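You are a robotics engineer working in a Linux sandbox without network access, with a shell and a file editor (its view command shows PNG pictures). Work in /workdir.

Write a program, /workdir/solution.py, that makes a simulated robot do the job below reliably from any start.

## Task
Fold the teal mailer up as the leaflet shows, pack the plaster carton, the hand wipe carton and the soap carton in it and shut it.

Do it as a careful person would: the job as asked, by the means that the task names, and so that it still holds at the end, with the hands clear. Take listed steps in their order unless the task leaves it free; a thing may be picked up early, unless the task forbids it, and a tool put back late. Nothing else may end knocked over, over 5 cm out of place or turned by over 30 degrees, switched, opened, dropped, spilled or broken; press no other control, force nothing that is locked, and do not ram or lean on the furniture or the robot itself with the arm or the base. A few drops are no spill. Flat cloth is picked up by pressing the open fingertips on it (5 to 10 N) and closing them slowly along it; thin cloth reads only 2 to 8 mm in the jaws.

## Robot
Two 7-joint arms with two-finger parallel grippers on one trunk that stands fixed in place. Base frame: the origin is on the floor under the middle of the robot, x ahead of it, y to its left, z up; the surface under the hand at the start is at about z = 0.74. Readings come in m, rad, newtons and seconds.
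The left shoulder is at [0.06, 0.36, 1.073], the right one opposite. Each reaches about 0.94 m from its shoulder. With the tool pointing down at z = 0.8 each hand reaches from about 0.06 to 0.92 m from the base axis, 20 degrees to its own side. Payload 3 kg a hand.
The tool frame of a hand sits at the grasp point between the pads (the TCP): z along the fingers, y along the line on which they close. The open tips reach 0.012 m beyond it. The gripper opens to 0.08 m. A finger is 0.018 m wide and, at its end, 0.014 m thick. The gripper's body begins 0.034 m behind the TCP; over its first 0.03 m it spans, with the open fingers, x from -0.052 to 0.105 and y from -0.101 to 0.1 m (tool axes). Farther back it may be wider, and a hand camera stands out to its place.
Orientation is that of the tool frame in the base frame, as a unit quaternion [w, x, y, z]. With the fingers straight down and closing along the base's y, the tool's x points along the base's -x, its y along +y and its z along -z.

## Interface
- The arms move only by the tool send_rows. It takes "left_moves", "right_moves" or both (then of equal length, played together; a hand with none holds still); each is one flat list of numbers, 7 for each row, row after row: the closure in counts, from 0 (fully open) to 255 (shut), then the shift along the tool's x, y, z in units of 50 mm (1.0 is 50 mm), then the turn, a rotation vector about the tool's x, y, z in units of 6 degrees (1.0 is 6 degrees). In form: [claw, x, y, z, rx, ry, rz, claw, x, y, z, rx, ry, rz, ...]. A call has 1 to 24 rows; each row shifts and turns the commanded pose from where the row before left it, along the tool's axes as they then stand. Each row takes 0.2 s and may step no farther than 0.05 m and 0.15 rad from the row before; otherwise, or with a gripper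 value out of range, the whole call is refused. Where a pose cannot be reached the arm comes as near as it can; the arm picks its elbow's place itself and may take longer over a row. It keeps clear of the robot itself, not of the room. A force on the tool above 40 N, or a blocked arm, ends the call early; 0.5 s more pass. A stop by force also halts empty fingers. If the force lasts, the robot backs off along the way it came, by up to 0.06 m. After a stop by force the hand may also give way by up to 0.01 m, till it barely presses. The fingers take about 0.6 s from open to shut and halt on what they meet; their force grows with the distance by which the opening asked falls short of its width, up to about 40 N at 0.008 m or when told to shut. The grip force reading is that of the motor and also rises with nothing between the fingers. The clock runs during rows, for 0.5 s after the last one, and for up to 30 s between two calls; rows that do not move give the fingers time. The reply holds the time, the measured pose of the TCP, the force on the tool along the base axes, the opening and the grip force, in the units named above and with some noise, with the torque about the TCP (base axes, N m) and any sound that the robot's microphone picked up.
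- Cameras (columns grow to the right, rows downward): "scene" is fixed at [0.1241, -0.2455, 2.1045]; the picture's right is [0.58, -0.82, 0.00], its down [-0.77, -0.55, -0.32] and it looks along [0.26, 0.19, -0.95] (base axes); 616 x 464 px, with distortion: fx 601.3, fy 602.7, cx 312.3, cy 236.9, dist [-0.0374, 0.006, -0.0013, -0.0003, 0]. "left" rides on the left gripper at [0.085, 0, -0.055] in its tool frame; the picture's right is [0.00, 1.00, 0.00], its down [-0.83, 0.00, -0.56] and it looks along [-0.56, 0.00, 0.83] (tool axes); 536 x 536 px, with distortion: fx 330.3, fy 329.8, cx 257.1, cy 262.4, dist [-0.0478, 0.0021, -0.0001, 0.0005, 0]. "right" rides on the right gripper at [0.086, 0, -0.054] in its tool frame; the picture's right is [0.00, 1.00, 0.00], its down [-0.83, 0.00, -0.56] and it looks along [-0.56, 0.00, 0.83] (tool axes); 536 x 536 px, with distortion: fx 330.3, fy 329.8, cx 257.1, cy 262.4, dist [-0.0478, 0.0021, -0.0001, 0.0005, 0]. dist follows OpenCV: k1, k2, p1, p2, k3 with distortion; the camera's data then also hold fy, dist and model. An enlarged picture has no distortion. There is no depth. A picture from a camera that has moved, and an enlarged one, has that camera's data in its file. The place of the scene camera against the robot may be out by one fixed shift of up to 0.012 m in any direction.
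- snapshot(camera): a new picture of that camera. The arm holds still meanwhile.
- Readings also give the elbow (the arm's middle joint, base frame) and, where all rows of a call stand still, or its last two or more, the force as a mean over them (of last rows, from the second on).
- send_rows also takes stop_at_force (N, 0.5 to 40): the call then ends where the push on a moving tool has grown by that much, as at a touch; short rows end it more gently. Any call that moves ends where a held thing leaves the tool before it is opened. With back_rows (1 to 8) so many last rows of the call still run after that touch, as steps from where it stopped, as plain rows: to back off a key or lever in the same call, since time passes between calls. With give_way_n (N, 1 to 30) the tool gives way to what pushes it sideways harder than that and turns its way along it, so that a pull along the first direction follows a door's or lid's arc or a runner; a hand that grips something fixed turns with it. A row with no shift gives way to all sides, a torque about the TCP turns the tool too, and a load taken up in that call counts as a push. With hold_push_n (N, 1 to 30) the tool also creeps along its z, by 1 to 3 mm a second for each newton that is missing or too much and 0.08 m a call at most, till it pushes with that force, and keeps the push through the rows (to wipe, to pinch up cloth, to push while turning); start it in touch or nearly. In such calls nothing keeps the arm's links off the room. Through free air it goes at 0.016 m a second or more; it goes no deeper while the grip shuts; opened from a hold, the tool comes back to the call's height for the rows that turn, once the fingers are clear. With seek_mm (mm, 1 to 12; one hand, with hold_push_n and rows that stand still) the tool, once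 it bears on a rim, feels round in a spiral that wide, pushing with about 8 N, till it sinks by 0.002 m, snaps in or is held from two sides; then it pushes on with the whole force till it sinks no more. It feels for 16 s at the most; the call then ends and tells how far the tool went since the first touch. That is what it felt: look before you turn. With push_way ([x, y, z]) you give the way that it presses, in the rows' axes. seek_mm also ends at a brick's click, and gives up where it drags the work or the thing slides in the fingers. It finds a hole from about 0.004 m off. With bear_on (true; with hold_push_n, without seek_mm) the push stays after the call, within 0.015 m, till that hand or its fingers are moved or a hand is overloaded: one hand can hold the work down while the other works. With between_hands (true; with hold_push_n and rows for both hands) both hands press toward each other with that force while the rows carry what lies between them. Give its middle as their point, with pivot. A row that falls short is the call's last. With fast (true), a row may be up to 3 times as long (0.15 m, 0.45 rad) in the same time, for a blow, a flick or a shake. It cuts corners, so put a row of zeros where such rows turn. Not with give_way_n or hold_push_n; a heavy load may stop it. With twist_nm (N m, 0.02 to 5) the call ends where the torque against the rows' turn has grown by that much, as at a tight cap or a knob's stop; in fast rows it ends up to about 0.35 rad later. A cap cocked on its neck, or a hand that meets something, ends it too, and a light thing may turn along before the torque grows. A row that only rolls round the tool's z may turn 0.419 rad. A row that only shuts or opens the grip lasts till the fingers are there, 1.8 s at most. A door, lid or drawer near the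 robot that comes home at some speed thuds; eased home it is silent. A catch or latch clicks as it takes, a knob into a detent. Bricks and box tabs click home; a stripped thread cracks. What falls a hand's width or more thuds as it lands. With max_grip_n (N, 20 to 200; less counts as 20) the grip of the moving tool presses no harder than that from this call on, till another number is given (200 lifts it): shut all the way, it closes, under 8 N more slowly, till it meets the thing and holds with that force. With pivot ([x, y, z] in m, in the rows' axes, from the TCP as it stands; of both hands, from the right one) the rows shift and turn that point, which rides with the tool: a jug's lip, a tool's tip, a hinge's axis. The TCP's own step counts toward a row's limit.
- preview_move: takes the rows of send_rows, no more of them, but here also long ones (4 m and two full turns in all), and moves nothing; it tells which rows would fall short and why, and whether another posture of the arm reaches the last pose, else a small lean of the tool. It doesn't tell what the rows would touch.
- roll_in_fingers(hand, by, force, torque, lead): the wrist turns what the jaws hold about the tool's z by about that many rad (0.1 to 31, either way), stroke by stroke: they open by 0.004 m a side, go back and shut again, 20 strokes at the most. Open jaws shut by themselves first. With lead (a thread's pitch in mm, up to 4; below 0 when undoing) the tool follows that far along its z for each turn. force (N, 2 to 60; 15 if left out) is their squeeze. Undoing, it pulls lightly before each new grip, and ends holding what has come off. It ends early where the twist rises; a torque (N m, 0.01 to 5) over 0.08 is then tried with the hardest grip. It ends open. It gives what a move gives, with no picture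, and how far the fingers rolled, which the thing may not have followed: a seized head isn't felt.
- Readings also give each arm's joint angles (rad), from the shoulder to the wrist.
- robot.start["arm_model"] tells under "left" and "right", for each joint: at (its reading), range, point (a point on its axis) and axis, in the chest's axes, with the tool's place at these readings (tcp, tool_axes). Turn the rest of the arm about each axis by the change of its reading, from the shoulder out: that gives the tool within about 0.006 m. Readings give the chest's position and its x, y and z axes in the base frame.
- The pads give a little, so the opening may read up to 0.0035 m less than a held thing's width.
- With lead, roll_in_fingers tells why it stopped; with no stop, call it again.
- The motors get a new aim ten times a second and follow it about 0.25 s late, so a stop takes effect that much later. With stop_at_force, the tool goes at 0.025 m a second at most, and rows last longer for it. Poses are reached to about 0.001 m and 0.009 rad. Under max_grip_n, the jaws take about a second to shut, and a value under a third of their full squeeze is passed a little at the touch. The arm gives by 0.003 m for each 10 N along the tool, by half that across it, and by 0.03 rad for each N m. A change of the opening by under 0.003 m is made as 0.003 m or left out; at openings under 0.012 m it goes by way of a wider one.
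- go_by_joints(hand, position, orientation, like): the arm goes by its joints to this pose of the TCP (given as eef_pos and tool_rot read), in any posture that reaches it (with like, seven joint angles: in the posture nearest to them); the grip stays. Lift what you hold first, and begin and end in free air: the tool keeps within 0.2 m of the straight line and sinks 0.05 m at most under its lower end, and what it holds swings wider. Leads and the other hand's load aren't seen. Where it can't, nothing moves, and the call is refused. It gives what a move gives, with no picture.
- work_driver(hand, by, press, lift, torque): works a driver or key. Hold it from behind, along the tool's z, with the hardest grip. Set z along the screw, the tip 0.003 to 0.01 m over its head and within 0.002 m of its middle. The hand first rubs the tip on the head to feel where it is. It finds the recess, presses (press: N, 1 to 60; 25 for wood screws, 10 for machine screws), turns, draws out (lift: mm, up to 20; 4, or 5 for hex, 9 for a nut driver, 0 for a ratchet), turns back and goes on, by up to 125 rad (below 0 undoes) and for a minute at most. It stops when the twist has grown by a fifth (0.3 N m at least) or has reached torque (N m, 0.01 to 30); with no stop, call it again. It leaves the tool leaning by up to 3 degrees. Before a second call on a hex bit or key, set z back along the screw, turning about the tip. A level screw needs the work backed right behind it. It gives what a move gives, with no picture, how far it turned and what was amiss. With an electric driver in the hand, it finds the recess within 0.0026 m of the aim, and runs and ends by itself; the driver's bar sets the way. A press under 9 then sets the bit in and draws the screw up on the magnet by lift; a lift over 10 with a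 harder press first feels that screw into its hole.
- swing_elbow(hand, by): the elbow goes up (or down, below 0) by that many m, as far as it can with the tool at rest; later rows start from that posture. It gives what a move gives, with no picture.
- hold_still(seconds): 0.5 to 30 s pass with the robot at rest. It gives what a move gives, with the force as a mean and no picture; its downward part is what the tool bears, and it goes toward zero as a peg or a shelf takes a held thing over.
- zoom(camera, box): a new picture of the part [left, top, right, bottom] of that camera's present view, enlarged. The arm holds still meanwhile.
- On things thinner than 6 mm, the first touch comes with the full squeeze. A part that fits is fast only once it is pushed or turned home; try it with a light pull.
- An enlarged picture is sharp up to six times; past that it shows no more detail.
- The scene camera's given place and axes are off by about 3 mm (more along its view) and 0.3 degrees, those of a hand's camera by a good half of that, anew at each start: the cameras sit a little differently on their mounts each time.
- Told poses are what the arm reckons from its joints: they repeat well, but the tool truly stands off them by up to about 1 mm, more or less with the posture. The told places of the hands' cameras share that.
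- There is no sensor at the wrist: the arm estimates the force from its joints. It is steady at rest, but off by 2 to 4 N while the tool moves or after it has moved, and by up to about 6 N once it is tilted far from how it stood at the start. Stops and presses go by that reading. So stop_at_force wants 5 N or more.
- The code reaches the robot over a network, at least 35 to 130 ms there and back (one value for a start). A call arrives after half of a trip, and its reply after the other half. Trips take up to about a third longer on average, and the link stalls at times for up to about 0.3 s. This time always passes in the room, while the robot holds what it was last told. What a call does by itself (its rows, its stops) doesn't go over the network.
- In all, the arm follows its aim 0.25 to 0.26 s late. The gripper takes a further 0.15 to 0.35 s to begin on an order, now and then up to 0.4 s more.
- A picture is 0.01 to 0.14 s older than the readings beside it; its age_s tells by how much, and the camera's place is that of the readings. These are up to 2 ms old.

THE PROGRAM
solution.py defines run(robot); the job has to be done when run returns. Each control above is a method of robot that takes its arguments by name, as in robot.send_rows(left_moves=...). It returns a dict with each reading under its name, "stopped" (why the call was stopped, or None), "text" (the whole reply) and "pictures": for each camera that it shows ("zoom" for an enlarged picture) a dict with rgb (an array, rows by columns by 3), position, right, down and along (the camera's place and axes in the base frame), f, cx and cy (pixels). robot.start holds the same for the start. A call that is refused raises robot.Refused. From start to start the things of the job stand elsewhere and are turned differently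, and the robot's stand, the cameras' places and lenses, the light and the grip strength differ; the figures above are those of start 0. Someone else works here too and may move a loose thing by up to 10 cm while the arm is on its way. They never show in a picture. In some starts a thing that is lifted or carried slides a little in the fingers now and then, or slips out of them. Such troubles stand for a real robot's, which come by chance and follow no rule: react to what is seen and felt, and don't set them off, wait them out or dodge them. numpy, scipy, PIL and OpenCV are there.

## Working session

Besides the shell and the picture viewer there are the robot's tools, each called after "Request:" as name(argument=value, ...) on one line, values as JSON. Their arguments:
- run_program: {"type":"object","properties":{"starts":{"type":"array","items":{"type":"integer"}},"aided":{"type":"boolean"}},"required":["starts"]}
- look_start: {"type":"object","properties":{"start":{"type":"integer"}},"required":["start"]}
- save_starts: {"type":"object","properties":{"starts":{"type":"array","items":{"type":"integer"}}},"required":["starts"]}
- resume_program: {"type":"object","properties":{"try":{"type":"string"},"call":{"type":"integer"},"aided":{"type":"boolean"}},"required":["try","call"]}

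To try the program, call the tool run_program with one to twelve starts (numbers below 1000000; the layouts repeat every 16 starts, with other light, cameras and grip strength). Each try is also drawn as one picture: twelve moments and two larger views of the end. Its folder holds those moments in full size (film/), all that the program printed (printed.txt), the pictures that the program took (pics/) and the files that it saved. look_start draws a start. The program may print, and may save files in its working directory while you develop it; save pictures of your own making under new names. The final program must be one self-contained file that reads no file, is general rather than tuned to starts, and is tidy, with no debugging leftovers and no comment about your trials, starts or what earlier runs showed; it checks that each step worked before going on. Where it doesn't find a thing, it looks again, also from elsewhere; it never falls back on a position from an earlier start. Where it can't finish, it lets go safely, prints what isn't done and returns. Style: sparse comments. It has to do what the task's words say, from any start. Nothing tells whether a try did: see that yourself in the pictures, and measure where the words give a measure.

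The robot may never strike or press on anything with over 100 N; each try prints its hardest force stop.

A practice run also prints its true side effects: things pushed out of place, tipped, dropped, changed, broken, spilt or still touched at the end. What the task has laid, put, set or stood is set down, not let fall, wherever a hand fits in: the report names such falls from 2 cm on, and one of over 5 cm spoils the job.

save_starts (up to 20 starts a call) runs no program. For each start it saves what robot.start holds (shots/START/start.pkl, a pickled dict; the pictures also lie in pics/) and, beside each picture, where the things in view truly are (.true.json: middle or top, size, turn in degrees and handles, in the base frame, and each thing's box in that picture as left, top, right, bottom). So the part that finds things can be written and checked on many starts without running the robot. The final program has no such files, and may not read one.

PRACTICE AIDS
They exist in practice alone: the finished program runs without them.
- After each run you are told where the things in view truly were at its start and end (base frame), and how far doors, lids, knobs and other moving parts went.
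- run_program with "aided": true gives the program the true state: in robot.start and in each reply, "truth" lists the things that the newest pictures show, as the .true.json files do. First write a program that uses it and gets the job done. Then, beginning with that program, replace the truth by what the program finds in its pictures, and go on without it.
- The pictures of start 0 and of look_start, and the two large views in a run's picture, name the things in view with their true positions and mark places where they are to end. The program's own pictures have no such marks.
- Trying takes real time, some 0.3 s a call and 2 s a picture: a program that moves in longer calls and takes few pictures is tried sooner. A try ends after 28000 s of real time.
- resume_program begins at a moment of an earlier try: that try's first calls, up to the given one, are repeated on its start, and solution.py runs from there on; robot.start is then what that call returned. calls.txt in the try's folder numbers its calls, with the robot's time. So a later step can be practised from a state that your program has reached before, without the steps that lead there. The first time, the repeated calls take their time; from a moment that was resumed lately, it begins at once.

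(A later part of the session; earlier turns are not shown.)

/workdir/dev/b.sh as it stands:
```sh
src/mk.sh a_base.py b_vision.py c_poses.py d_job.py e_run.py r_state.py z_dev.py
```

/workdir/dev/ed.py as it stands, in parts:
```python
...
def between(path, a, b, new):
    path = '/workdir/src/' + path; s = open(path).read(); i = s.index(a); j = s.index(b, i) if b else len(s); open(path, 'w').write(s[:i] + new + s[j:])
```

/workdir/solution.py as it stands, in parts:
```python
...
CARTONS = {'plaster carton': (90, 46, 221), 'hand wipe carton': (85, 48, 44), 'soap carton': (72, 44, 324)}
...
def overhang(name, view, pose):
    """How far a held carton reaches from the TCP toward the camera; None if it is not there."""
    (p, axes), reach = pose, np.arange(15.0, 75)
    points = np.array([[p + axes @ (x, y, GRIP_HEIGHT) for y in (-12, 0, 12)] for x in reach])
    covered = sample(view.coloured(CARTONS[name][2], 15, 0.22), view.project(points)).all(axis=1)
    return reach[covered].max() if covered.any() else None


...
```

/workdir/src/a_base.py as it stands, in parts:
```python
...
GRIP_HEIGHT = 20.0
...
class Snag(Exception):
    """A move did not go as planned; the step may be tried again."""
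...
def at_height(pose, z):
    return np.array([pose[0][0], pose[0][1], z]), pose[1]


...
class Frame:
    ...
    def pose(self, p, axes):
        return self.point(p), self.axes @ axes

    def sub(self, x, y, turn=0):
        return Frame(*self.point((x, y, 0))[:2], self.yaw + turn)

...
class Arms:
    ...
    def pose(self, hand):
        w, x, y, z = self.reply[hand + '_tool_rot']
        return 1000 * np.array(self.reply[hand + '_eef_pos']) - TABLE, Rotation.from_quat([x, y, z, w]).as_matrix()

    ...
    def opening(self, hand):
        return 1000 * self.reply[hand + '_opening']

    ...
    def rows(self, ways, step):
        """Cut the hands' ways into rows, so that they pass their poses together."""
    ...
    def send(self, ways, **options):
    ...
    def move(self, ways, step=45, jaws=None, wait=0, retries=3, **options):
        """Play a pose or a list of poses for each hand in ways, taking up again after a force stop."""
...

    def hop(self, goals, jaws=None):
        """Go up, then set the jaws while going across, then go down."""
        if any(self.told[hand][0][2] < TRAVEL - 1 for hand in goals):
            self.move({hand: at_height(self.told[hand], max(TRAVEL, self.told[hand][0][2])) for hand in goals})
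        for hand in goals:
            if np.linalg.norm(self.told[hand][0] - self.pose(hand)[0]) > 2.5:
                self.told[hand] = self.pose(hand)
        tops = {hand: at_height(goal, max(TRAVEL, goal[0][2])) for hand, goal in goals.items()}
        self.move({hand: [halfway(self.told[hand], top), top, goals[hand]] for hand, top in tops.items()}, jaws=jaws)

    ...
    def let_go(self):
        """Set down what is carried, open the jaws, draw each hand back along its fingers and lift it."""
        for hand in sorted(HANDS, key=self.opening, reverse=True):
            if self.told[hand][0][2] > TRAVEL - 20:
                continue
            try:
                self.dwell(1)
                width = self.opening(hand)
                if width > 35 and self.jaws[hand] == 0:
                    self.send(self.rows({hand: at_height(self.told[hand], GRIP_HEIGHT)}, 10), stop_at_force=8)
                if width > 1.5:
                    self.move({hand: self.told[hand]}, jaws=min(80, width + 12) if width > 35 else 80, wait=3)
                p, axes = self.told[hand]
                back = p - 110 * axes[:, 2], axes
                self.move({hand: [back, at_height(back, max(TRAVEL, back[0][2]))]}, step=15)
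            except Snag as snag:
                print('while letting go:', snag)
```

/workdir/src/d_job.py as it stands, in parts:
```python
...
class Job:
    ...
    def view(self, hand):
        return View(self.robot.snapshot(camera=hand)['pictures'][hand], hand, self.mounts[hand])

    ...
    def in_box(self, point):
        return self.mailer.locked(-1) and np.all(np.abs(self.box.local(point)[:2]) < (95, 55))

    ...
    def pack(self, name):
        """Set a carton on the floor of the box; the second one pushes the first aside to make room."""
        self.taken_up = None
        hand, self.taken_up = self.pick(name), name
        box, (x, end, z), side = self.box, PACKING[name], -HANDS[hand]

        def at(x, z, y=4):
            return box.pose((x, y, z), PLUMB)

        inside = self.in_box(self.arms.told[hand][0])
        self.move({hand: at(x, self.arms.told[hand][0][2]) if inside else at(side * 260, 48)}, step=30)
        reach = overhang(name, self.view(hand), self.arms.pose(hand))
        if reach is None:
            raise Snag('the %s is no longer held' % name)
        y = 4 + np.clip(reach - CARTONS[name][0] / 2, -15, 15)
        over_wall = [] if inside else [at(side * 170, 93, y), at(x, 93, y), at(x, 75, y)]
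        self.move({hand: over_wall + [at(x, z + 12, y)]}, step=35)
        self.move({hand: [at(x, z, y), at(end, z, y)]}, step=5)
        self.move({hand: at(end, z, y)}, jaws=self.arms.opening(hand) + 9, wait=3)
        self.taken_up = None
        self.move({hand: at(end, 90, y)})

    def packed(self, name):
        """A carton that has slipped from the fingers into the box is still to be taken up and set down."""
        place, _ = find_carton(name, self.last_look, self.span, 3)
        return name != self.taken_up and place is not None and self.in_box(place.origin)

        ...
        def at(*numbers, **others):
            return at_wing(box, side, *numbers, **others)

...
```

```bash
cd /workdir/runs/090_start22; cat printed.txt; cut -c1-200 moves.txt; cat looks.txt
```

```text
packing the plaster carton: test slip at 60
packing the plaster carton: stopped in row 4 (right hand): the force on the tool changed by as much as was asked; the commanded pose now lies on the row's line, as far along as the tool got
packing the hand wipe carton: test slip at 175
packing the hand wipe carton: test slip at 30
packing the hand wipe carton: the hand wipe carton is not where it was seen
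packing the soap carton: test slip at -40
272 t559 views:814 l[-140   -2  335] e0.7 F[0 1 1] o80 r[136  -8 334] e0.5 F[0 1 0] o80 T=45 L=-21 ro=90 ri=179 lo=90 li=179 rfe=90 M[ 0 -1] -0 t0
275 t564 pick:937 l[-403  -75  301] e1.2 F[0 0 0] o80 r[ 340 -154  129] e1.4 F[ 0 -1 -2] o80 rbe=90 F=90 M[ 0 -1] -0 t0
277 t565 pick:945 r[ 340 -152   83] e2.2 F[-1  0  0] o80  M[ 0 -1] -0 t0
279 t567 pick:949 r[ 341 -152   76] e1.9 F[ 0  0 -1] o58  M[ 0 -1] -0 t0
280 t570 pick:950 r[ 341 -151   19] e2.1 F[ 0  0 -3] o58  M[ 0 -1] -0 t0
281 t572 pick:951 r[ 341 -151   19] e2.3 F[ 0  0 -3] o44  M[ 0 -1] -0 t0
282 t573 pick:954 r[ 341 -152   46] e1.8 F[ 0  1 -2] o44  M[ 0 -1] -0 t0
283 t575 pack:1504 r[59  5 93] e1.5 F[ 0 -1 -1] o44 B=89 M[ 0 -1] -0 t0
284 t577 pack:1504 r[59  6 93] e1.6 F[-1  1 -1] o70  M[ 0 -1] -0 t0
285 t579 pack:1504 r[59  6 93] e1.6 F[-1  2 -1] o0  M[ 0 -1] -0 t0
286 t581 let_go:240 l[-402  -74  301] e0.9 F[0 1 0] o80 r[59  6 93] e1.6 F[-1  2 -1] o0  M[ 0 -1] -0 t0
287 t584 let_go:248 r[ 61   5 270] e1.3 F[ 2  1 -1] o0  M[ 0 -1] -0 t0
288 t587 views:814 l[-140   -1  335] e0.5 F[0 0 1] o80 r[136  -7 336] e1.4 F[-1  0 -2] o80 lbe=90 M[ 0 -1] -0 t0
291 t592 pick:937 l[-402  -74  301] e0.9 F[-1 -1  0] o80 r[ 62   4 134] e0.9 F[0 0 0] o80  M[ 0 -1] -0 t0
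293 t594 pick:945 r[60  6 89] e1.3 F[-3 -1  0] o80  M[ 0 -1] -0 t0
295 t595 pick:949 r[60  7 82] e2.0 F[-1 -1 -2] o58  M[ 0 -1] -0 t0
296 t596 pick:950 r[58  7 73] e46.7 F[ 0 -1  3] o58  M[ 0 -1] -0 t0 STOP stopped in row 4 (right hand): the force on the tool changed by as much as was asked; the 
297 t598 let_go:240 l[-402  -74  301] e0.8 F[ 0 -1  0] o80 r[59  6 73] e1.4 F[0 0 3] o58  M[ 0 -1] -0 t0
298 t600 let_go:245 r[59  6 73] e1.3 F[ 0 -1  3] o70  M[ 6 -2] -0 t0
299 t603 let_go:248 r[ 61   6 270] e3.4 F[-1  1 -1] o70  M[ 6 -2] -0 t0
300 t606 views:814 l[-140   -2  335] e1.4 F[ 0 -1  0] o80 r[135  -8 335] e0.4 F[ 0  2 -1] o80  M[ 6 -2] -0 t0
303 t612 pick:937 l[-402  -75  301] e0.8 F[ 0 -1  1] o80 r[354  66 128] e2.2 F[ 0 -1  0] o80  M[ 0 -2] -0 t0
305 t613 pick:945 r[354  66  83] e2.8 F[-2  1  0] o80  M[ 0 -2] -0 t0
307 t615 pick:949 r[354  66  77] e2.3 F[ 0  1 -1] o60  M[ 0 -2] -0 t0
308 t618 pick:950 r[354  67  19] e2.2 F[1 0 1] o60  M[ 0 -2] -0 t0
309 t620 pick:951 r[354  67  19] e2.2 F[0 0 1] o46  M[ 0 -2] -0 t0
310 t621 pick:954 r[354  67  46] e2.5 F[1 1 0] o46  M[ 0 -2] -0 t0
311 t623 pack:1504 r[173   4  93] e1.9 F[-2 -1 -1] o46  M[ 0 -2] -0 t0
312 t624 pack:1504 r[174   4  92] e1.4 F[ 0  1 -1] o70  M[ 0 -2] -0 t0
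313 t626 pack:1504 r[174   4  92] e1.4 F[ 0  1 -1] o0  M[ 0 -2] -0 t0
314 t628 let_go:240 l[-402  -75  301] e1.1 F[-1  0  1] o80 r[174   4  92] e1.4 F[ 0  1 -1] o0  M[ 0 -2] -0 t0
315 t631 let_go:248 r[174   4 269] e1.2 F[ 1 -1  0] o0  M[ 0 -2] -0 t0
316 t634 views:814 l[-139   -2  336] e1.5 F[ 0 -1  0] o80 r[135  -8 334] e0.8 F[-1  0 -1] o80  M[ 0 -2] -0 t0
319 t639 pick:937 l[-402  -74  301] e1.0 F[-1  0  0] o80 r[173   3 129] e1.2 F[ 0 -1 -1] o80  M[ 0 -1] -0 t0
321 t641 pick:945 r[173   3  84] e1.1 F[ 1  0 -2] o80  M[ 0 -1] -0 t0
323 t642 pick:949 r[173   3  77] e1.0 F[ 1  0 -1] o60  M[ 0 -1] -0 t0
324 t645 pick:950 r[172   3  26] e1.5 F[1 0 3] o60  M[ 0 -1] -0 t0
325 t647 pick:951 r[172   3  26] e1.0 F[1 0 1] o46  M[ 1 -1] -0 t0
326 t648 pick:954 r[172   3  47] e1.6 F[-1  2 -1] o46  M[ 1 -1] -0 t0
327 t649 pack:1504 r[29  4 92] e1.1 F[1 1 0] o46  M[ 1 -1] -0 t0
328 t651 pack:1504 r[29  4 92] e1.2 F[0 1 1] o70  M[ 1 -1] -0 t0
329 t653 pack:1504 r[29  4 92] e1.2 F[0 1 1] o0  M[ 1 -1] -0 t0
330 t655 let_go:240 l[-402  -73  301] e1.0 F[-1  1  0] o80 r[29  4 92] e1.2 F[0 1 1] o0  M[ 1 -1] -0 t0
331 t658 let_go:248 r[ 30   4 270] e0.4 F[1 1 0] o0  M[ 1 -1] -0 t0
332 t661 views:814 l[-140   -1  335] e0.7 F[0 0 0] o80 r[135  -8 334] e0.7 F[ 1  0 -1] o80  M[ 1 -2] -0 t0
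335 t664 views:814 l[-312   14  331] e0.7 F[0 0 0] o80 r[262   0 329] e1.7 F[0 1 0] o80  M[ 0 -1] -0 t0
338 t669 pick:937 l[-402  -74  302] e1.8 F[0 0 0] o80 r[ 22   2 150] e1.7 F[ 1  0 -1] o80  M[ 0 -1] -0 t0
340 t670 pick:945 r[ 41 -18  88] e1.1 F[-1  0  0] o80  M[ 0 -1] -0 t0
342 t673 pick:945 r[ 32 -20  88] e0.7 F[ 0 -1  0] o80  M[ 0 -1] -0 t0
344 t677 pick:945 r[16  8 88] e0.8 F[-2  0  1] o80  M[ 0 -1] -0 t0
346 t678 pick:945 r[ 46 -19  88] e0.9 F[-2  0 -3] o80  M[ 0 -1] -0 t0
348 t680 let_go:240 l[-402  -74  301] e1.7 F[ 0 -1 -1] o80 r[ 46 -19  88] e1.0 F[-1  0 -2] o80  M[ 0 -1] -0 t0
349 t682 let_go:245 r[ 46 -19  88] e1.0 F[-1  0 -2] o80  M[ 0 -1] -0 t0
350 t685 let_go:248 r[ 47 -19 269] e0.8 F[0 1 0] o80  M[ 0 -1] -0 t0
351 t688 views:814 l[-140   -1  335] e1.0 F[0 0 0] o80 r[135  -8 335] e0.4 F[-2 -1 -1] o80  M[ 0 -1] -0 t0
354 t694 pick:937 l[-377 -136  131] e2.1 F[-1  1  0] o80 r[398 -92 298] e3.0 F[0 1 0] o80 lfe=90 M[ 0 -1] -0 t0
356 t695 pick:945 l[-376 -135   86] e2.2 F[0 1 0] o80  M[ 0 -1] -0 t0
358 t697 pick:949 l[-378 -135   79] e1.9 F[1 1 0] o56  M[ 0 -1] -0 t0
359 t700 pick:950 l[-377 -136   21] e2.2 F[1 0 2] o56  M[ 0 -1] -0 t0
360 t702 pick:951 l[-377 -136   21] e2.1 F[1 0 2] o43  M[ 0 -1] -0 t0
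361 t703 pick:954 l[-377 -136   48] e2.2 F[0 1 0] o43  M[ 0 -1] -0 t0
362 t706 pack:1504 l[-39   2  93] e1.7 F[0 1 0] o43  M[ 0 -1] -0 t0
363 t708 pack:1504 l[-40   2  93] e1.7 F[0 1 0] o70  M[ 0 -1] -0 t0
364 t710 pack:1504 l[-40   2  93] e1.8 F[0 1 0] o0  M[ 0 -1] -0 t0
365 t712 let_go:240 l[-40   2  93] e1.8 F[0 1 0] o0 r[398 -92 298] e3.2 F[ 0  0 -2] o80  M[ 0 -1] -0 t0
366 t715 let_go:248 l[-40   3 271] e1.4 F[-1  0  1] o0  M[ 0 -1] -0 t0
367 t718 views:814 l[-140   -1  336] e0.8 F[1 0 0] o80 r[136  -8 335] e0.5 F[ 1  0 -1] o80  M[ 0 -1] -0 t0
370 t724 pick:937 l[-41   3 134] e1.8 F[0 0 0] o80 r[398 -95 300] e0.5 F[ 1  1 -2] o80  M[ 0 -1] -0 t0
372 t725 pick:945 l[-40   5  89] e1.6 F[0 0 0] o80  M[ 0 -1] -0 t0
374 t727 pick:949 l[-39   6  82] e1.6 F[0 1 0] o56  M[ 0 -1] -0 t0
375 t730 pick:950 l[-39   6  32] e5.8 F[-2 -1 10] o55  M[ 0 -1] -0 t0
376 t731 pick:951 l[-39   6  30] e3.8 F[-3 -1  8] o43  M[ 1 -1] -0 t0
377 t732 pick:954 l[-40   5  51] e1.6 F[0 1 0] o43  M[ 1 -1] -0 t0
378 t734 pack:1275 l[41  2 52] e2.2 F[-1  0  4] o43  M[41 -3] -0 t0
380 t735 pack:1281 l[41 -1 51] e4.4 F[-2  3  7] o43  M[42 -4] -0 t0
381 t736 pack:1282 l[41  0 46] e11.5 F[-6  0 22] o43  M[44 -4] -0 t0
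382 t739 pack:1283 l[41 -1 47] e12.0 F[0 0 0] o52  M[45 -4] -0 t0
383 t740 pack:1285 l[40 -1 90] e0.6 F[0 0 0] o52  M[45 -4] -0 t0
384 t741 views:814 l[ 40   0 270] e0.7 F[ 0  0 -1] o52 r[398 -95 300] e0.2 F[-1 -1 -1] o80  M[44 -4] -0 t0
385 t745 views:814 l[-140    0  335] e0.7 F[0 0 1] o80 r[135  -9 335] e1.4 F[0 0 1] o80  M[45 -4] -0 t0
look@274 t559 (534 -79 -88.5) F=90 B=90 L=-20 T=45 rfe=90 rbe=90 ro=90 ri=180 lfe=90 lbe=90 lo=90 li=180 q0.89 1s ERR [-0.1  1.3] 0.3 
look@290 t587 (534 -79 -88.5)  q0.88 1s ERR [-0.3  1.4] 0.4 
look@302 t606 (535 -84 -88.5)  q0.88 1s ERR [-0.3  1.9] 0.0 
look@318 t634 (534 -85 -88.4)  q0.88 1s ERR [0.1 1.6] 0.2 
look@334 t661 (534 -86 -88.4)  q0.88 1s ERR [0.4 1.5] 0.2 
look@353 t688 (534 -86 -88.5)  q0.88 3s ERR [0.2 1.3] 0.3 
look@369 t718 (534 -85 -88.5)  q0.88 1s ERR [0.1 1.2] 0.4 
look@387 t745 (533 -131 -88.6)  q0.88 3s ERR [0.6 1.9] 0.2 
```

View /workdir/runs/090_start22/film.png

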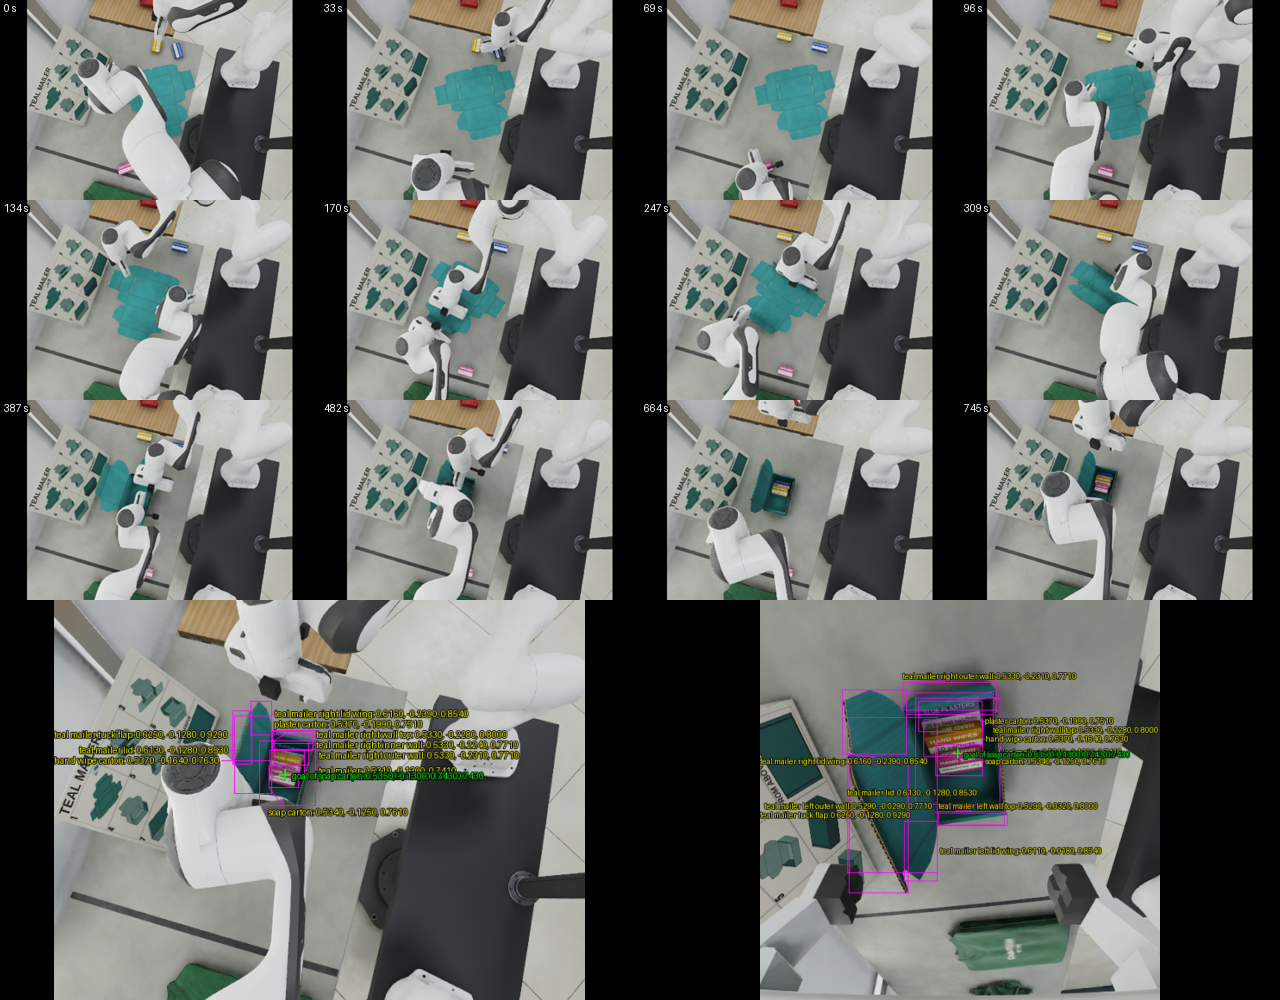

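```bash
cd /workdir; cat > tmp/e.py <<'EOF'
import sys; sys.path.insert(0,'dev')
from ed import *
between('src/d_job.py', "        inside = self.in_box(self.arms.told[hand][0])\n", "    def packed(self, name):", '''        inside = self.in_box(self.arms.told[hand][0])
        self.move({hand: [at_height(self.arms.told[hand], 70), at(x, 70)] if inside else at(side * 260, 48)}, step=30)
        reach = overhang(name, self.view(hand), self.arms.pose(hand))
        if reach is None:
            raise Snag('the %s is no longer held' % name)
        y = 4 + np.clip(reach - CARTONS[name][0] / 2, -15, 15)
        over_wall = [] if inside else [at(side * 170, 93, y), at(x, 93, y), at(x, 75, y)]
        self.move({hand: over_wall + [at(x, z + 20, y)]}, step=35)
        self.arms.feel(hand, [at(x, z, y), at(end, z, y)])
        self.move({hand: self.arms.told[hand]}, jaws=self.arms.opening(hand) + 9, wait=3)
        self.taken_up = None
        self.move({hand: at_height(self.arms.told[hand], 90)})

''')
sub('src/a_base.py', "    def hop(self, goals, jaws=None):", '''    def feel(self, hand, way, step=5):
        """Follow a short way until it ends or the hand meets something."""
        self.send(self.rows({hand: way}, step), stop_at_force=12)

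    def hop(self, goals, jaws=None):''',
"                    self.send(self.rows({hand: at_height(self.told[hand], GRIP_HEIGHT)}, 10), stop_at_force=8)\n",
"                    self.feel(hand, at_height(self.told[hand], GRIP_HEIGHT), 10)\n")
EOF
cat dev/ed.py; python3 tmp/e.py; grep -n "def pack" -A26 src/d_job.py | tail -22; sh dev/b.sh; python3 -c "import ast;ast.parse(open('solution.py').read())"
```

```text
def sub(path, *pairs):
    path = '/workdir/src/' + path; s = open(path).read()
    for a, b in zip(pairs[::2], pairs[1::2]):
        assert s.count(a) == 1, (path, a, s.count(a)); s = s.replace(a, b)
    open(path, 'w').write(s)
def between(path, a, b, new):
    path = '/workdir/src/' + path; s = open(path).read(); i = s.index(a); j = s.index(b, i) if b else len(s); open(path, 'w').write(s[:i] + new + s[j:])
507-    def fold_wing(self, side):
508-        """Sweep the wing forward with one finger, then squeeze it toward the lid between both."""
509-        box, hand, slope = self.box, WORKER[side], min(65, self.fold['back'] + self.fold['lid'])
510-
511-        def at(*numbers, **others):
512-            return at_wing(box, side, *numbers, **others)
513-
514-        grip = self.hold_front(side, at(120, -32, slope=slope), aside=0.35)
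515-        self.move({hand: at(36, -32, slope=slope)}, step=20, jaws=46)
516-        self.move({hand: [at(36, -14, slope=a) for a in np.linspace(slope, 90, 4)]}, step=12)
517-        self.move({hand: [at(*spot) for spot in ((36, 0), (34, 12), (29, 26), (20, 34), (10, 35), (2, 34), (-8, 33),
518-                                                 (-18, 32), (-27, 30))]}, step=8)
519-        self.move({hand: [at(-30, 25, 32), at(-34, 17, 18)]}, jaws=18, step=4, wait=3)
520-        self.arms.dwell(6)
521-        self.move({hand: at(-28, 32)}, jaws=46, step=4, wait=1)
522-        self.move({hand: [at(-15, 36), at(5, 36), at(90, 36)]}, step=15)
523-        self.fold.update({('wing', side): 91, 'lid': -5})
524-        self.leave_front(*grip)
525-
526-    def tip_lid(self):
527-        """Crease the lid forward, so that it hangs over the box."""
528-        slope, tuck = self.fold['back'] + self.fold['lid'], self.fold['tuck']Traceback (most recent call last):
  File "/workdir/tmp/e.py", line 3, in <module>
    between('src/d_job.py', "        inside = self.in_box(self.arms.told[hand][0])\n", "    def packed(self, name):", '''        inside = self.in_box(self.arms.told[hand][0])
    ~~~~~~~^^^^^^^^^^^^^^^^^^^^^^^^^^^^^^^^^^^^^^^^^^^^^^^^^^^^^^^^^^^^^^^^^^^^^^^^^^^^^^^^^^^^^^^^^^^^^^^^^^^^^^^^^^^^^^^^^^^^^^^^^^^^^^^^^^^^^^^^^^^^^^^^^^^^^^^^^^^^^^^^^^^
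            self.move({hand: [at_height(self.arms.told[hand], 70), at(x, 70)] if inside else at(side * 260, 48)}, step=30)
            ^^^^^^^^^^^^^^^^^^^^^^^^^^^^^^^^^^^^^^^^^^^^^^^^^^^^^^^^^^^^^^^^^^^^^^^^^^^^^^^^^^^^^^^^^^^^^^^^^^^^^^^^^^^^^^
    ...<10 lines>...
    
    
    ''')
    ^^^^
  File "/workdir/dev/ed.py", line 7, in between
    path = '/workdir/src/' + path; s = open(path).read(); i = s.index(a); j = s.index(b, i) if b else len(s); open(path, 'w').write(s[:i] + new + s[j:])
                                       ~~~~^^^^^^
FileNotFoundError: [Errno 2] No such file or directory: '/workdir/src/src/d_job.py'
```

```bash
cd /workdir; sed -i "s#'src/#'#" tmp/e.py; python3 tmp/e.py; sed -i 's/        self.move({hand: \[at_height(self.arms.told\[hand\], 70), at(x, 70)\] if inside else at(side \* 260, 48)}, step=30)/        way = [at_height(self.arms.told[hand], 70), at(x, 70)] if inside else at(side * 260, 48)\n        self.move({hand: way}, step=30)/' src/d_job.py; grep -n "def pack(" -A22 src/d_job.py; sh dev/b.sh; python3 -c "import ast;ast.parse(open('solution.py').read())"
```

```text
480:    def pack(self, name):
481-        """Set a carton on the floor of the box; the second one pushes the first aside to make room."""
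482-        self.taken_up = None
483-        hand, self.taken_up = self.pick(name), name
484-        box, (x, end, z), side = self.box, PACKING[name], -HANDS[hand]
485-
486-        def at(x, z, y=4):
487-            return box.pose((x, y, z), PLUMB)
488-
489-        inside = self.in_box(self.arms.told[hand][0])
490-        way = [at_height(self.arms.told[hand], 70), at(x, 70)] if inside else at(side * 260, 48)
491-        self.move({hand: way}, step=30)
492-        reach = overhang(name, self.view(hand), self.arms.pose(hand))
493-        if reach is None:
494-            raise Snag('the %s is no longer held' % name)
495-        y = 4 + np.clip(reach - CARTONS[name][0] / 2, -15, 15)
496-        over_wall = [] if inside else [at(side * 170, 93, y), at(x, 93, y), at(x, 75, y)]
497-        self.move({hand: over_wall + [at(x, z + 20, y)]}, step=35)
498-        self.arms.feel(hand, [at(x, z, y), at(end, z, y)])
499-        self.move({hand: self.arms.told[hand]}, jaws=self.arms.opening(hand) + 9, wait=3)
500-        self.taken_up = None
501-        self.move({hand: at_height(self.arms.told[hand], 90)})
502-
```

Request:
run_program(starts=[120,125,126,141])

```text
start 120: the program ran to its end; ended at 822 s after 393 calls; force stops 0; side effects: none; picture: runs/091_start120/film.png
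truly, at the start (base frame, m): teal mailer middle [0.533, -0.065, 0.741], turned 48.0 degrees; plaster carton middle [0.389, -0.408, 0.748], turned 109.0 degrees; teal mailer inside top [0.53, -0.062, 0.743], turned 48.0 degrees; hand wipe carton middle [0.491, -0.402, 0.748], turned -72.0 degrees; soap carton middle [0.397, 0.225, 0.748], turned 8.0 degrees; teal mailer lid middle [0.403, 0.053, 0.741], turned to -0.0 degrees (shut 90.0, open 0.0); teal mailer back wall middle [0.467, -0.005, 0.741], turned to -0.0 degrees (shut 90.0, open 0.0); teal mailer tuck flap middle [0.342, 0.108, 0.741], turned to -0.0 degrees (shut 90.0, open 0.0); teal mailer left lid wing middle [0.328, -0.029, 0.741], turned to 0.0 degrees (shut 90.0, open 0.0); teal mailer right lid wing middle [0.477, 0.135, 0.741], turned to 0.0 degrees (shut 90.0, open 0.0); teal mailer left back ear middle [0.385, -0.098, 0.741], turned to 0.0 degrees (shut 90.0, open 0.0); teal mailer right back ear middle [0.551, 0.085, 0.741], turned to 0.0 degrees (shut 90.0, open 0.0); teal mailer left front ear middle [0.514, -0.214, 0.741], turned to -0.0 degrees (shut 90.0, open 0.0); teal mailer left outer wall middle [0.445, -0.161, 0.741], turned to -0.0 degrees (shut 90.0, open 0.0); teal mailer right outer wall middle [0.62, 0.032, 0.741], turned to -0.0 degrees (shut 90.0, open 0.0); teal mailer left inner wall middle [0.402, -0.209, 0.741], turned to 0.0 degrees (shut 90.0, open 0.0)
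truly, at the end (base frame, m): teal mailer middle [0.511, -0.031, 0.741], turned -20.0 degrees; teal mailer left wall top middle [0.419, 0.003, 0.8], turned to 88.4 degrees (shut 90.0, open 0.0); teal mailer lid middle [0.511, -0.03, 0.797], turned to 91.1 degrees (shut 90.0, open 0.0); teal mailer front wall middle [0.49, -0.086, 0.77], turned to 89.2 degrees (shut 90.0, open 0.0); teal mailer tuck flap middle [0.491, -0.083, 0.769], turned to 88.4 degrees (shut 90.0, open 0.0); teal mailer back wall middle [0.531, 0.024, 0.771], turned to 91.2 degrees (shut 90.0, open 0.0); teal mailer right wall top middle [0.603, -0.064, 0.8], turned to 88.9 degrees (shut 90.0, open 0.0); teal mailer left back ear middle [0.43, 0.033, 0.769], turned to 89.5 degrees (shut 90.0, open 0.0); teal mailer left lid wing middle [0.427, 0.0, 0.776], turned to 91.4 degrees (shut 90.0, open 0.0); teal mailer left inner wall middle [0.423, 0.002, 0.771], turned to 90.9 degrees (shut 90.0, open 0.0); teal mailer left outer wall middle [0.416, 0.004, 0.771], turned to 89.5 degrees (shut 90.0, open 0.0); teal mailer right lid wing middle [0.594, -0.061, 0.776], turned to 91.1 degrees (shut 90.0, open 0.0); teal mailer right inner wall middle [0.599, -0.063, 0.771], turned to 90.4 degrees (shut 90.0, open 0.0); teal mailer right outer wall middle [0.606, -0.065, 0.771], turned to 89.5 degrees (shut 90.0, open 0.0); folded staff t-shirt middle [0.489, 0.438, 0.769], turned -89.0 degrees; folded staff t-shirt middle [0.496, 0.441, 0.749], turned -91.0 degrees
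truly, parts that move: teal mailer lid turns from 90 (shut) to 0 (open) degrees: -0 at the start, -46.5 to 91.1 on the way, 91.1 at the end; teal mailer back wall turns from 90 (shut) to 0 (open) degrees: -0 at the start, -0.3 to 132.4 on the way, 91.2 at the end; teal mailer tuck flap turns from 90 (shut) to 0 (open) degrees: -0 at the start, -0 to 115.4 on the way, 88.4 at the end; teal mailer left lid wing turns from 90 (shut) to 0 (open) degrees: 0 at the start, 0 to 155.3 on the way, 91.4 at the end; teal mailer right lid wing turns from 90 (shut) to 0 (open) degrees: 0 at the start, 0 to 156 on the way, 91.1 at the end; teal mailer left back ear turns from 90 (shut) to 0 (open) degrees: 0 at the start, 0 to 150 on the way, 89.5 at the end; teal mailer right back ear turns from 90 (shut) to 0 (open) degrees: 0 at the start, 0 to 145 on the way, 89.5 at the end; teal mailer left front ear turns from 90 (shut) to 0 (open) degrees: -0 at the start, -27.9 to 148.1 on the way, 89.5 at the end
done

start 125: the program ran to its end; ended at 1267 s after 640 calls; force stops 61, the hardest at 53 N; side effects: none; picture: runs/091_start125/film.png
truly, at the start (base frame, m): teal mailer middle [0.502, -0.188, 0.741], turned -4.0 degrees; plaster carton middle [0.44, -0.409, 0.748], turned 51.0 degrees; teal mailer inside top [0.502, -0.184, 0.743], turned -4.0 degrees; hand wipe carton middle [0.551, -0.38, 0.748], turned -34.0 degrees; soap carton middle [0.475, 0.255, 0.748], turned -96.0 degrees; teal mailer tuck flap middle [0.519, 0.068, 0.741], turned to -0.0 degrees (shut 90.0, open 0.0); teal mailer lid middle [0.513, -0.014, 0.741], turned to -0.0 degrees (shut 90.0, open 0.0); teal mailer left lid wing middle [0.403, -0.006, 0.741], turned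 to 0.0 degrees (shut 90.0, open 0.0); teal mailer right lid wing middle [0.624, -0.02, 0.741], turned to 0.0 degrees (shut 90.0, open 0.0); teal mailer back wall middle [0.508, -0.1, 0.741], turned to -0.0 degrees (shut 90.0, open 0.0); teal mailer left back ear middle [0.384, -0.094, 0.741], turned to 0.0 degrees (shut 90.0, open 0.0); teal mailer front wall middle [0.496, -0.276, 0.741], turned to 0.0 degrees (shut 90.0, open 0.0); teal mailer left front ear middle [0.373, -0.267, 0.741], turned to -0.0 degrees (shut 90.0, open 0.0); teal mailer right back ear middle [0.631, -0.11, 0.741], turned to 0.0 degrees (shut 90.0, open 0.0); teal mailer right front ear middle [0.619, -0.283, 0.741], turned to -0.0 degrees (shut 90.0, open 0.0); teal mailer left outer wall middle [0.372, -0.18, 0.741], turned to -0.0 degrees (shut 90.0, open 0.0)
truly, at the end (base frame, m): teal mailer middle [0.582, -0.359, 0.741], turned 33.0 degrees; plaster carton middle [0.561, -0.358, 0.751], turned 123.0 degrees; hand wipe carton middle [0.624, -0.332, 0.751], turned 123.0 degrees; soap carton middle [0.651, -0.313, 0.765], turned 124.0 degrees; teal mailer tuck flap middle [0.598, -0.383, 0.886], turned to 77.8 degrees (shut 90.0, open 0.0); teal mailer left lid wing middle [0.503, -0.402, 0.837], turned to 91.3 degrees (shut 90.0, open 0.0); teal mailer lid middle [0.567, -0.337, 0.848], turned to 32.0 degrees (shut 90.0, open 0.0); teal mailer left wall top middle [0.5, -0.413, 0.8], turned to 87.6 degrees (shut 90.0, open 0.0); teal mailer right lid wing middle [0.653, -0.303, 0.837], turned to 87.9 degrees (shut 90.0, open 0.0); teal mailer left front ear middle [0.519, -0.44, 0.769], turned to 89.5 degrees (shut 90.0, open 0.0); teal mailer left inner wall middle [0.503, -0.411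, 0.771], turned to 91.7 degrees (shut 90.0, open 0.0); teal mailer left outer wall middle [0.497, -0.415, 0.771], turned to 89.5 degrees (shut 90.0, open 0.0); teal mailer front wall middle [0.614, -0.408, 0.77], turned to 89.6 degrees (shut 90.0, open 0.0); teal mailer right wall top middle [0.663, -0.305, 0.8], turned to 87.5 degrees (shut 90.0, open 0.0); teal mailer back wall middle [0.55, -0.31, 0.771], turned to 91.3 degrees (shut 90.0, open 0.0); teal mailer right inner wall middle [0.66, -0.307, 0.771], turned to 91.8 degrees (shut 90.0, open 0.0)
truly, parts that move: teal mailer tuck flap turns from 90 (shut) to 0 (open) degrees: -0 at the start, -0 to 132.2 on the way, 77.8 at the end; teal mailer lid turns from 90 (shut) to 0 (open) degrees: -0 at the start, -46 to 54.8 on the way, 32 at the end; teal mailer left lid wing turns from 90 (shut) to 0 (open) degrees: 0 at the start, 0 to 155.4 on the way, 91.3 at the end; teal mailer right lid wing turns from 90 (shut) to 0 (open) degrees: 0 at the start, 0 to 153.2 on the way, 87.9 at the end; teal mailer back wall turns from 90 (shut) to 0 (open) degrees: -0 at the start, -0.3 to 131.9 on the way, 91.3 at the end; teal mailer left back ear turns from 90 (shut) to 0 (open) degrees: 0 at the start, 0 to 149.7 on the way, 89.5 at the end; teal mailer front wall turns from 90 (shut) to 0 (open) degrees: 0 at the start, 0 to 146.9 on the way, 89.6 at the end; teal mailer left front ear turns from 90 (shut) to 0 (open) degrees: -0 at the start, -27.9 to 148.5 on the way, 89.5 at the end
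shutting the lid: stopped in row 3 (right hand): the force on the tool passed its limit at 43 N (the readings are from after the stop); the commanded pose is now the measured one
shutting the lid: stopped in row 3 (right hand): the force on the tool passed its limit at 47 N (the readings are from after the stop); the commanded pose is now the measured one
shutting the lid: stopped in row 3 (right hand): the force on the tool passed its limit at 41 N (the readings are from after the stop); the commanded pose is now the measured one
trouble: shutting the lid
shutting the lid: stopped in row 3 (right hand): the force on the tool passed its limit at 42 N (the readings are from after the stop); the commanded pose is now the measured one
shutting the lid: stopped in row 3 (right hand): the force on the tool passed its limit at 43 N (the readings are from after the stop); the commanded pose is now the measured one
shutting the lid: stopped in row 3 (right hand): the force on the tool passed its limit at 44 N (the readings are from after the stop); the commanded pose is now the measured one
trouble: shutting the lid
shutting the lid: stopped in row 3 (right hand): the force on the tool passed its limit at 43 N (the readings are from after the stop); the commanded pose is now the measured one
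shutting the lid: stopped in row 3 (right hand): the force on the tool passed its limit at 41 N (the readings are from after the stop); the commanded pose is now the measured one
shutting the lid: stopped in row 3 (right hand): the force on the tool passed its limit at 40 N (the readings are from after the stop); the commanded pose is now the measured one
trouble: shutting the lid
not done: shutting the lid

start 126: the program ran to its end; ended at 835 s after 399 calls; force stops 0; side effects: none; picture: runs/091_start126/film.png
truly, at the start (base frame, m): teal mailer middle [0.499, 0.003, 0.741], turned -126.0 degrees; plaster carton middle [0.698, -0.302, 0.748], turned -149.0 degrees; teal mailer inside top [0.502, 0.001, 0.743], turned -126.0 degrees; hand wipe carton middle [0.509, -0.394, 0.748], turned 152.0 degrees; soap carton middle [0.516, 0.302, 0.748], turned -92.0 degrees; teal mailer left wall top middle [0.594, 0.134, 0.741], turned to 0.0 degrees (shut 90.0, open 0.0); teal mailer left outer wall middle [0.575, 0.108, 0.741], turned to -0.0 degrees (shut 90.0, open 0.0); teal mailer left front ear middle [0.502, 0.154, 0.741], turned to -0.0 degrees (shut 90.0, open 0.0); teal mailer left inner wall middle [0.613, 0.16, 0.741], turned to 0.0 degrees (shut 90.0, open 0.0); teal mailer left back ear middle [0.641, 0.052, 0.741], turned to 0.0 degrees (shut 90.0, open 0.0); teal mailer right lid wing middle [0.575, -0.19, 0.741], turned to 0.0 degrees (shut 90.0, open 0.0); teal mailer front wall middle [0.428, 0.055, 0.741], turned to 0.0 degrees (shut 90.0, open 0.0); teal mailer right back ear middle [0.496, -0.148, 0.741], turned to 0.0 degrees (shut 90.0, open 0.0); teal mailer back wall middle [0.57, -0.049, 0.741], turned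 to -0.0 degrees (shut 90.0, open 0.0); teal mailer right wall top middle [0.403, -0.128, 0.741], turned to 0.0 degrees (shut 90.0, open 0.0); teal mailer right inner wall middle [0.384, -0.154, 0.741], turned to 0.0 degrees (shut 90.0, open 0.0)
truly, at the end (base frame, m): teal mailer left wall top middle [0.421, 0.002, 0.799], turned to 91.4 degrees (shut 90.0, open 0.0); teal mailer lid middle [0.513, -0.03, 0.797], turned to 90.9 degrees (shut 90.0, open 0.0); teal mailer front wall middle [0.493, -0.087, 0.77], turned to 89.1 degrees (shut 90.0, open 0.0); teal mailer tuck flap middle [0.494, -0.084, 0.77], turned to 88.7 degrees (shut 90.0, open 0.0); teal mailer back wall middle [0.533, 0.024, 0.771], turned to 91.3 degrees (shut 90.0, open 0.0); teal mailer right wall top middle [0.605, -0.064, 0.8], turned to 87.7 degrees (shut 90.0, open 0.0); teal mailer left back ear middle [0.432, 0.033, 0.769], turned to 89.5 degrees (shut 90.0, open 0.0); teal mailer left lid wing middle [0.429, 0.0, 0.776], turned to 90.7 degrees (shut 90.0, open 0.0); teal mailer left inner wall middle [0.425, 0.001, 0.771], turned to 87.9 degrees (shut 90.0, open 0.0); teal mailer left outer wall middle [0.418, 0.004, 0.771], turned to 89.5 degrees (shut 90.0, open 0.0); teal mailer right lid wing middle [0.597, -0.061, 0.776], turned to 91.3 degrees (shut 90.0, open 0.0); teal mailer right inner wall middle [0.602, -0.062, 0.771], turned to 91.6 degrees (shut 90.0, open 0.0); teal mailer right outer wall middle [0.608, -0.065, 0.771], turned to 89.5 degrees (shut 90.0, open 0.0)
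truly, parts that move: teal mailer left wall top turns from 90 (shut) to 0 (open) degrees: 0 at the start, -0.1 to 99.2 on the way, 91.4 at the end; teal mailer left outer wall turns from 90 (shut) to 0 (open) degrees: -0 at the start, -0 to 90.4 on the way, 89.5 at the end; teal mailer left front ear turns from 90 (shut) to 0 (open) degrees: -0 at the start, -33.3 to 150.2 on the way, 89.5 at the end; teal mailer left inner wall turns from 90 (shut) to 0 (open) degrees: 0 at the start, 0 to 108.2 on the way, 87.9 at the end; teal mailer left back ear turns from 90 (shut) to 0 (open) degrees: 0 at the start, 0 to 147.7 on the way, 89.5 at the end; teal mailer right lid wing turns from 90 (shut) to 0 (open) degrees: 0 at the start, 0 to 155.9 on the way, 91.3 at the end; teal mailer front wall turns from 90 (shut) to 0 (open) degrees: 0 at the start, 0 to 148.2 on the way, 89.1 at the end; teal mailer right back ear turns from 90 (shut) to 0 (open) degrees: 0 at the start, 0 to 146.3 on the way, 89.5 at the end
done

start 141: the program ran to its end; ended at 832 s after 397 calls; force stops 1, the hardest at 40 N; side effects: none; picture: runs/091_start141/film.png
truly, at the start (base frame, m): teal mailer middle [0.502, -0.188, 0.741], turned -4.0 degrees; plaster carton middle [0.44, -0.409, 0.748], turned 51.0 degrees; teal mailer inside top [0.502, -0.184, 0.743], turned -4.0 degrees; hand wipe carton middle [0.551, -0.38, 0.748], turned -34.0 degrees; soap carton middle [0.475, 0.256, 0.748], turned -96.0 degrees; teal mailer tuck flap middle [0.519, 0.069, 0.741], turned to -0.0 degrees (shut 90.0, open 0.0); teal mailer lid middle [0.513, -0.014, 0.741], turned to -0.0 degrees (shut 90.0, open 0.0); teal mailer left lid wing middle [0.403, -0.006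, 0.741], turned to 0.0 degrees (shut 90.0, open 0.0); teal mailer front wall middle [0.496, -0.276, 0.741], turned to 0.0 degrees (shut 90.0, open 0.0); teal mailer left front ear middle [0.373, -0.266, 0.741], turned to -0.0 degrees (shut 90.0, open 0.0); teal mailer back wall middle [0.508, -0.1, 0.741], turned to -0.0 degrees (shut 90.0, open 0.0); teal mailer right lid wing middle [0.624, -0.02, 0.741], turned to 0.0 degrees (shut 90.0, open 0.0); teal mailer left back ear middle [0.384, -0.093, 0.741], turned to 0.0 degrees (shut 90.0, open 0.0); teal mailer right front ear middle [0.62, -0.283, 0.741], turned to -0.0 degrees (shut 90.0, open 0.0); teal mailer right back ear middle [0.631, -0.11, 0.741], turned to 0.0 degrees (shut 90.0, open 0.0); teal mailer left outer wall middle [0.372, -0.18, 0.741], turned to -0.0 degrees (shut 90.0, open 0.0)
truly, at the end (base frame, m): teal mailer middle [0.511, -0.031, 0.741], turned -20.0 degrees; teal mailer left wall top middle [0.42, 0.002, 0.8], turned to 90.0 degrees (shut 90.0, open 0.0); teal mailer lid middle [0.512, -0.031, 0.797], turned to 91.2 degrees (shut 90.0, open 0.0); teal mailer front wall middle [0.491, -0.087, 0.77], turned to 89.3 degrees (shut 90.0, open 0.0); teal mailer tuck flap middle [0.492, -0.084, 0.769], turned to 88.3 degrees (shut 90.0, open 0.0); teal mailer back wall middle [0.531, 0.024, 0.771], turned to 91.1 degrees (shut 90.0, open 0.0); teal mailer right wall top middle [0.603, -0.064, 0.8], turned to 89.2 degrees (shut 90.0, open 0.0); teal mailer left back ear middle [0.431, 0.032, 0.769], turned to 89.5 degrees (shut 90.0, open 0.0); teal mailer left lid wing middle [0.428, -0.001, 0.776], turned to 92.0 degrees (shut 90.0, open 0.0); teal mailer left inner wall middle [0.423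, 0.001, 0.771], turned to 89.3 degrees (shut 90.0, open 0.0); teal mailer left outer wall middle [0.416, 0.003, 0.771], turned to 89.5 degrees (shut 90.0, open 0.0); teal mailer right lid wing middle [0.596, -0.062, 0.776], turned to 90.1 degrees (shut 90.0, open 0.0); teal mailer right inner wall middle [0.6, -0.063, 0.771], turned to 90.1 degrees (shut 90.0, open 0.0); teal mailer right outer wall middle [0.606, -0.066, 0.771], turned to 89.5 degrees (shut 90.0, open 0.0)
truly, parts that move: teal mailer tuck flap turns from 90 (shut) to 0 (open) degrees: -0 at the start, -0 to 116.8 on the way, 88.3 at the end; teal mailer lid turns from 90 (shut) to 0 (open) degrees: -0 at the start, -47 to 91.2 on the way, 91.2 at the end; teal mailer left lid wing turns from 90 (shut) to 0 (open) degrees: 0 at the start, 0 to 157.3 on the way, 92 at the end; teal mailer front wall turns from 90 (shut) to 0 (open) degrees: 0 at the start, 0 to 146.6 on the way, 89.3 at the end; teal mailer left front ear turns from 90 (shut) to 0 (open) degrees: -0 at the start, -27.9 to 151.1 on the way, 89.5 at the end; teal mailer back wall turns from 90 (shut) to 0 (open) degrees: -0 at the start, -0.2 to 132.8 on the way, 91.1 at the end; teal mailer right lid wing turns from 90 (shut) to 0 (open) degrees: 0 at the start, 0 to 152.9 on the way, 90.1 at the end; teal mailer left back ear turns from 90 (shut) to 0 (open) degrees: 0 at the start, -0.7 to 149.9 on the way, 89.5 at the end
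done
```

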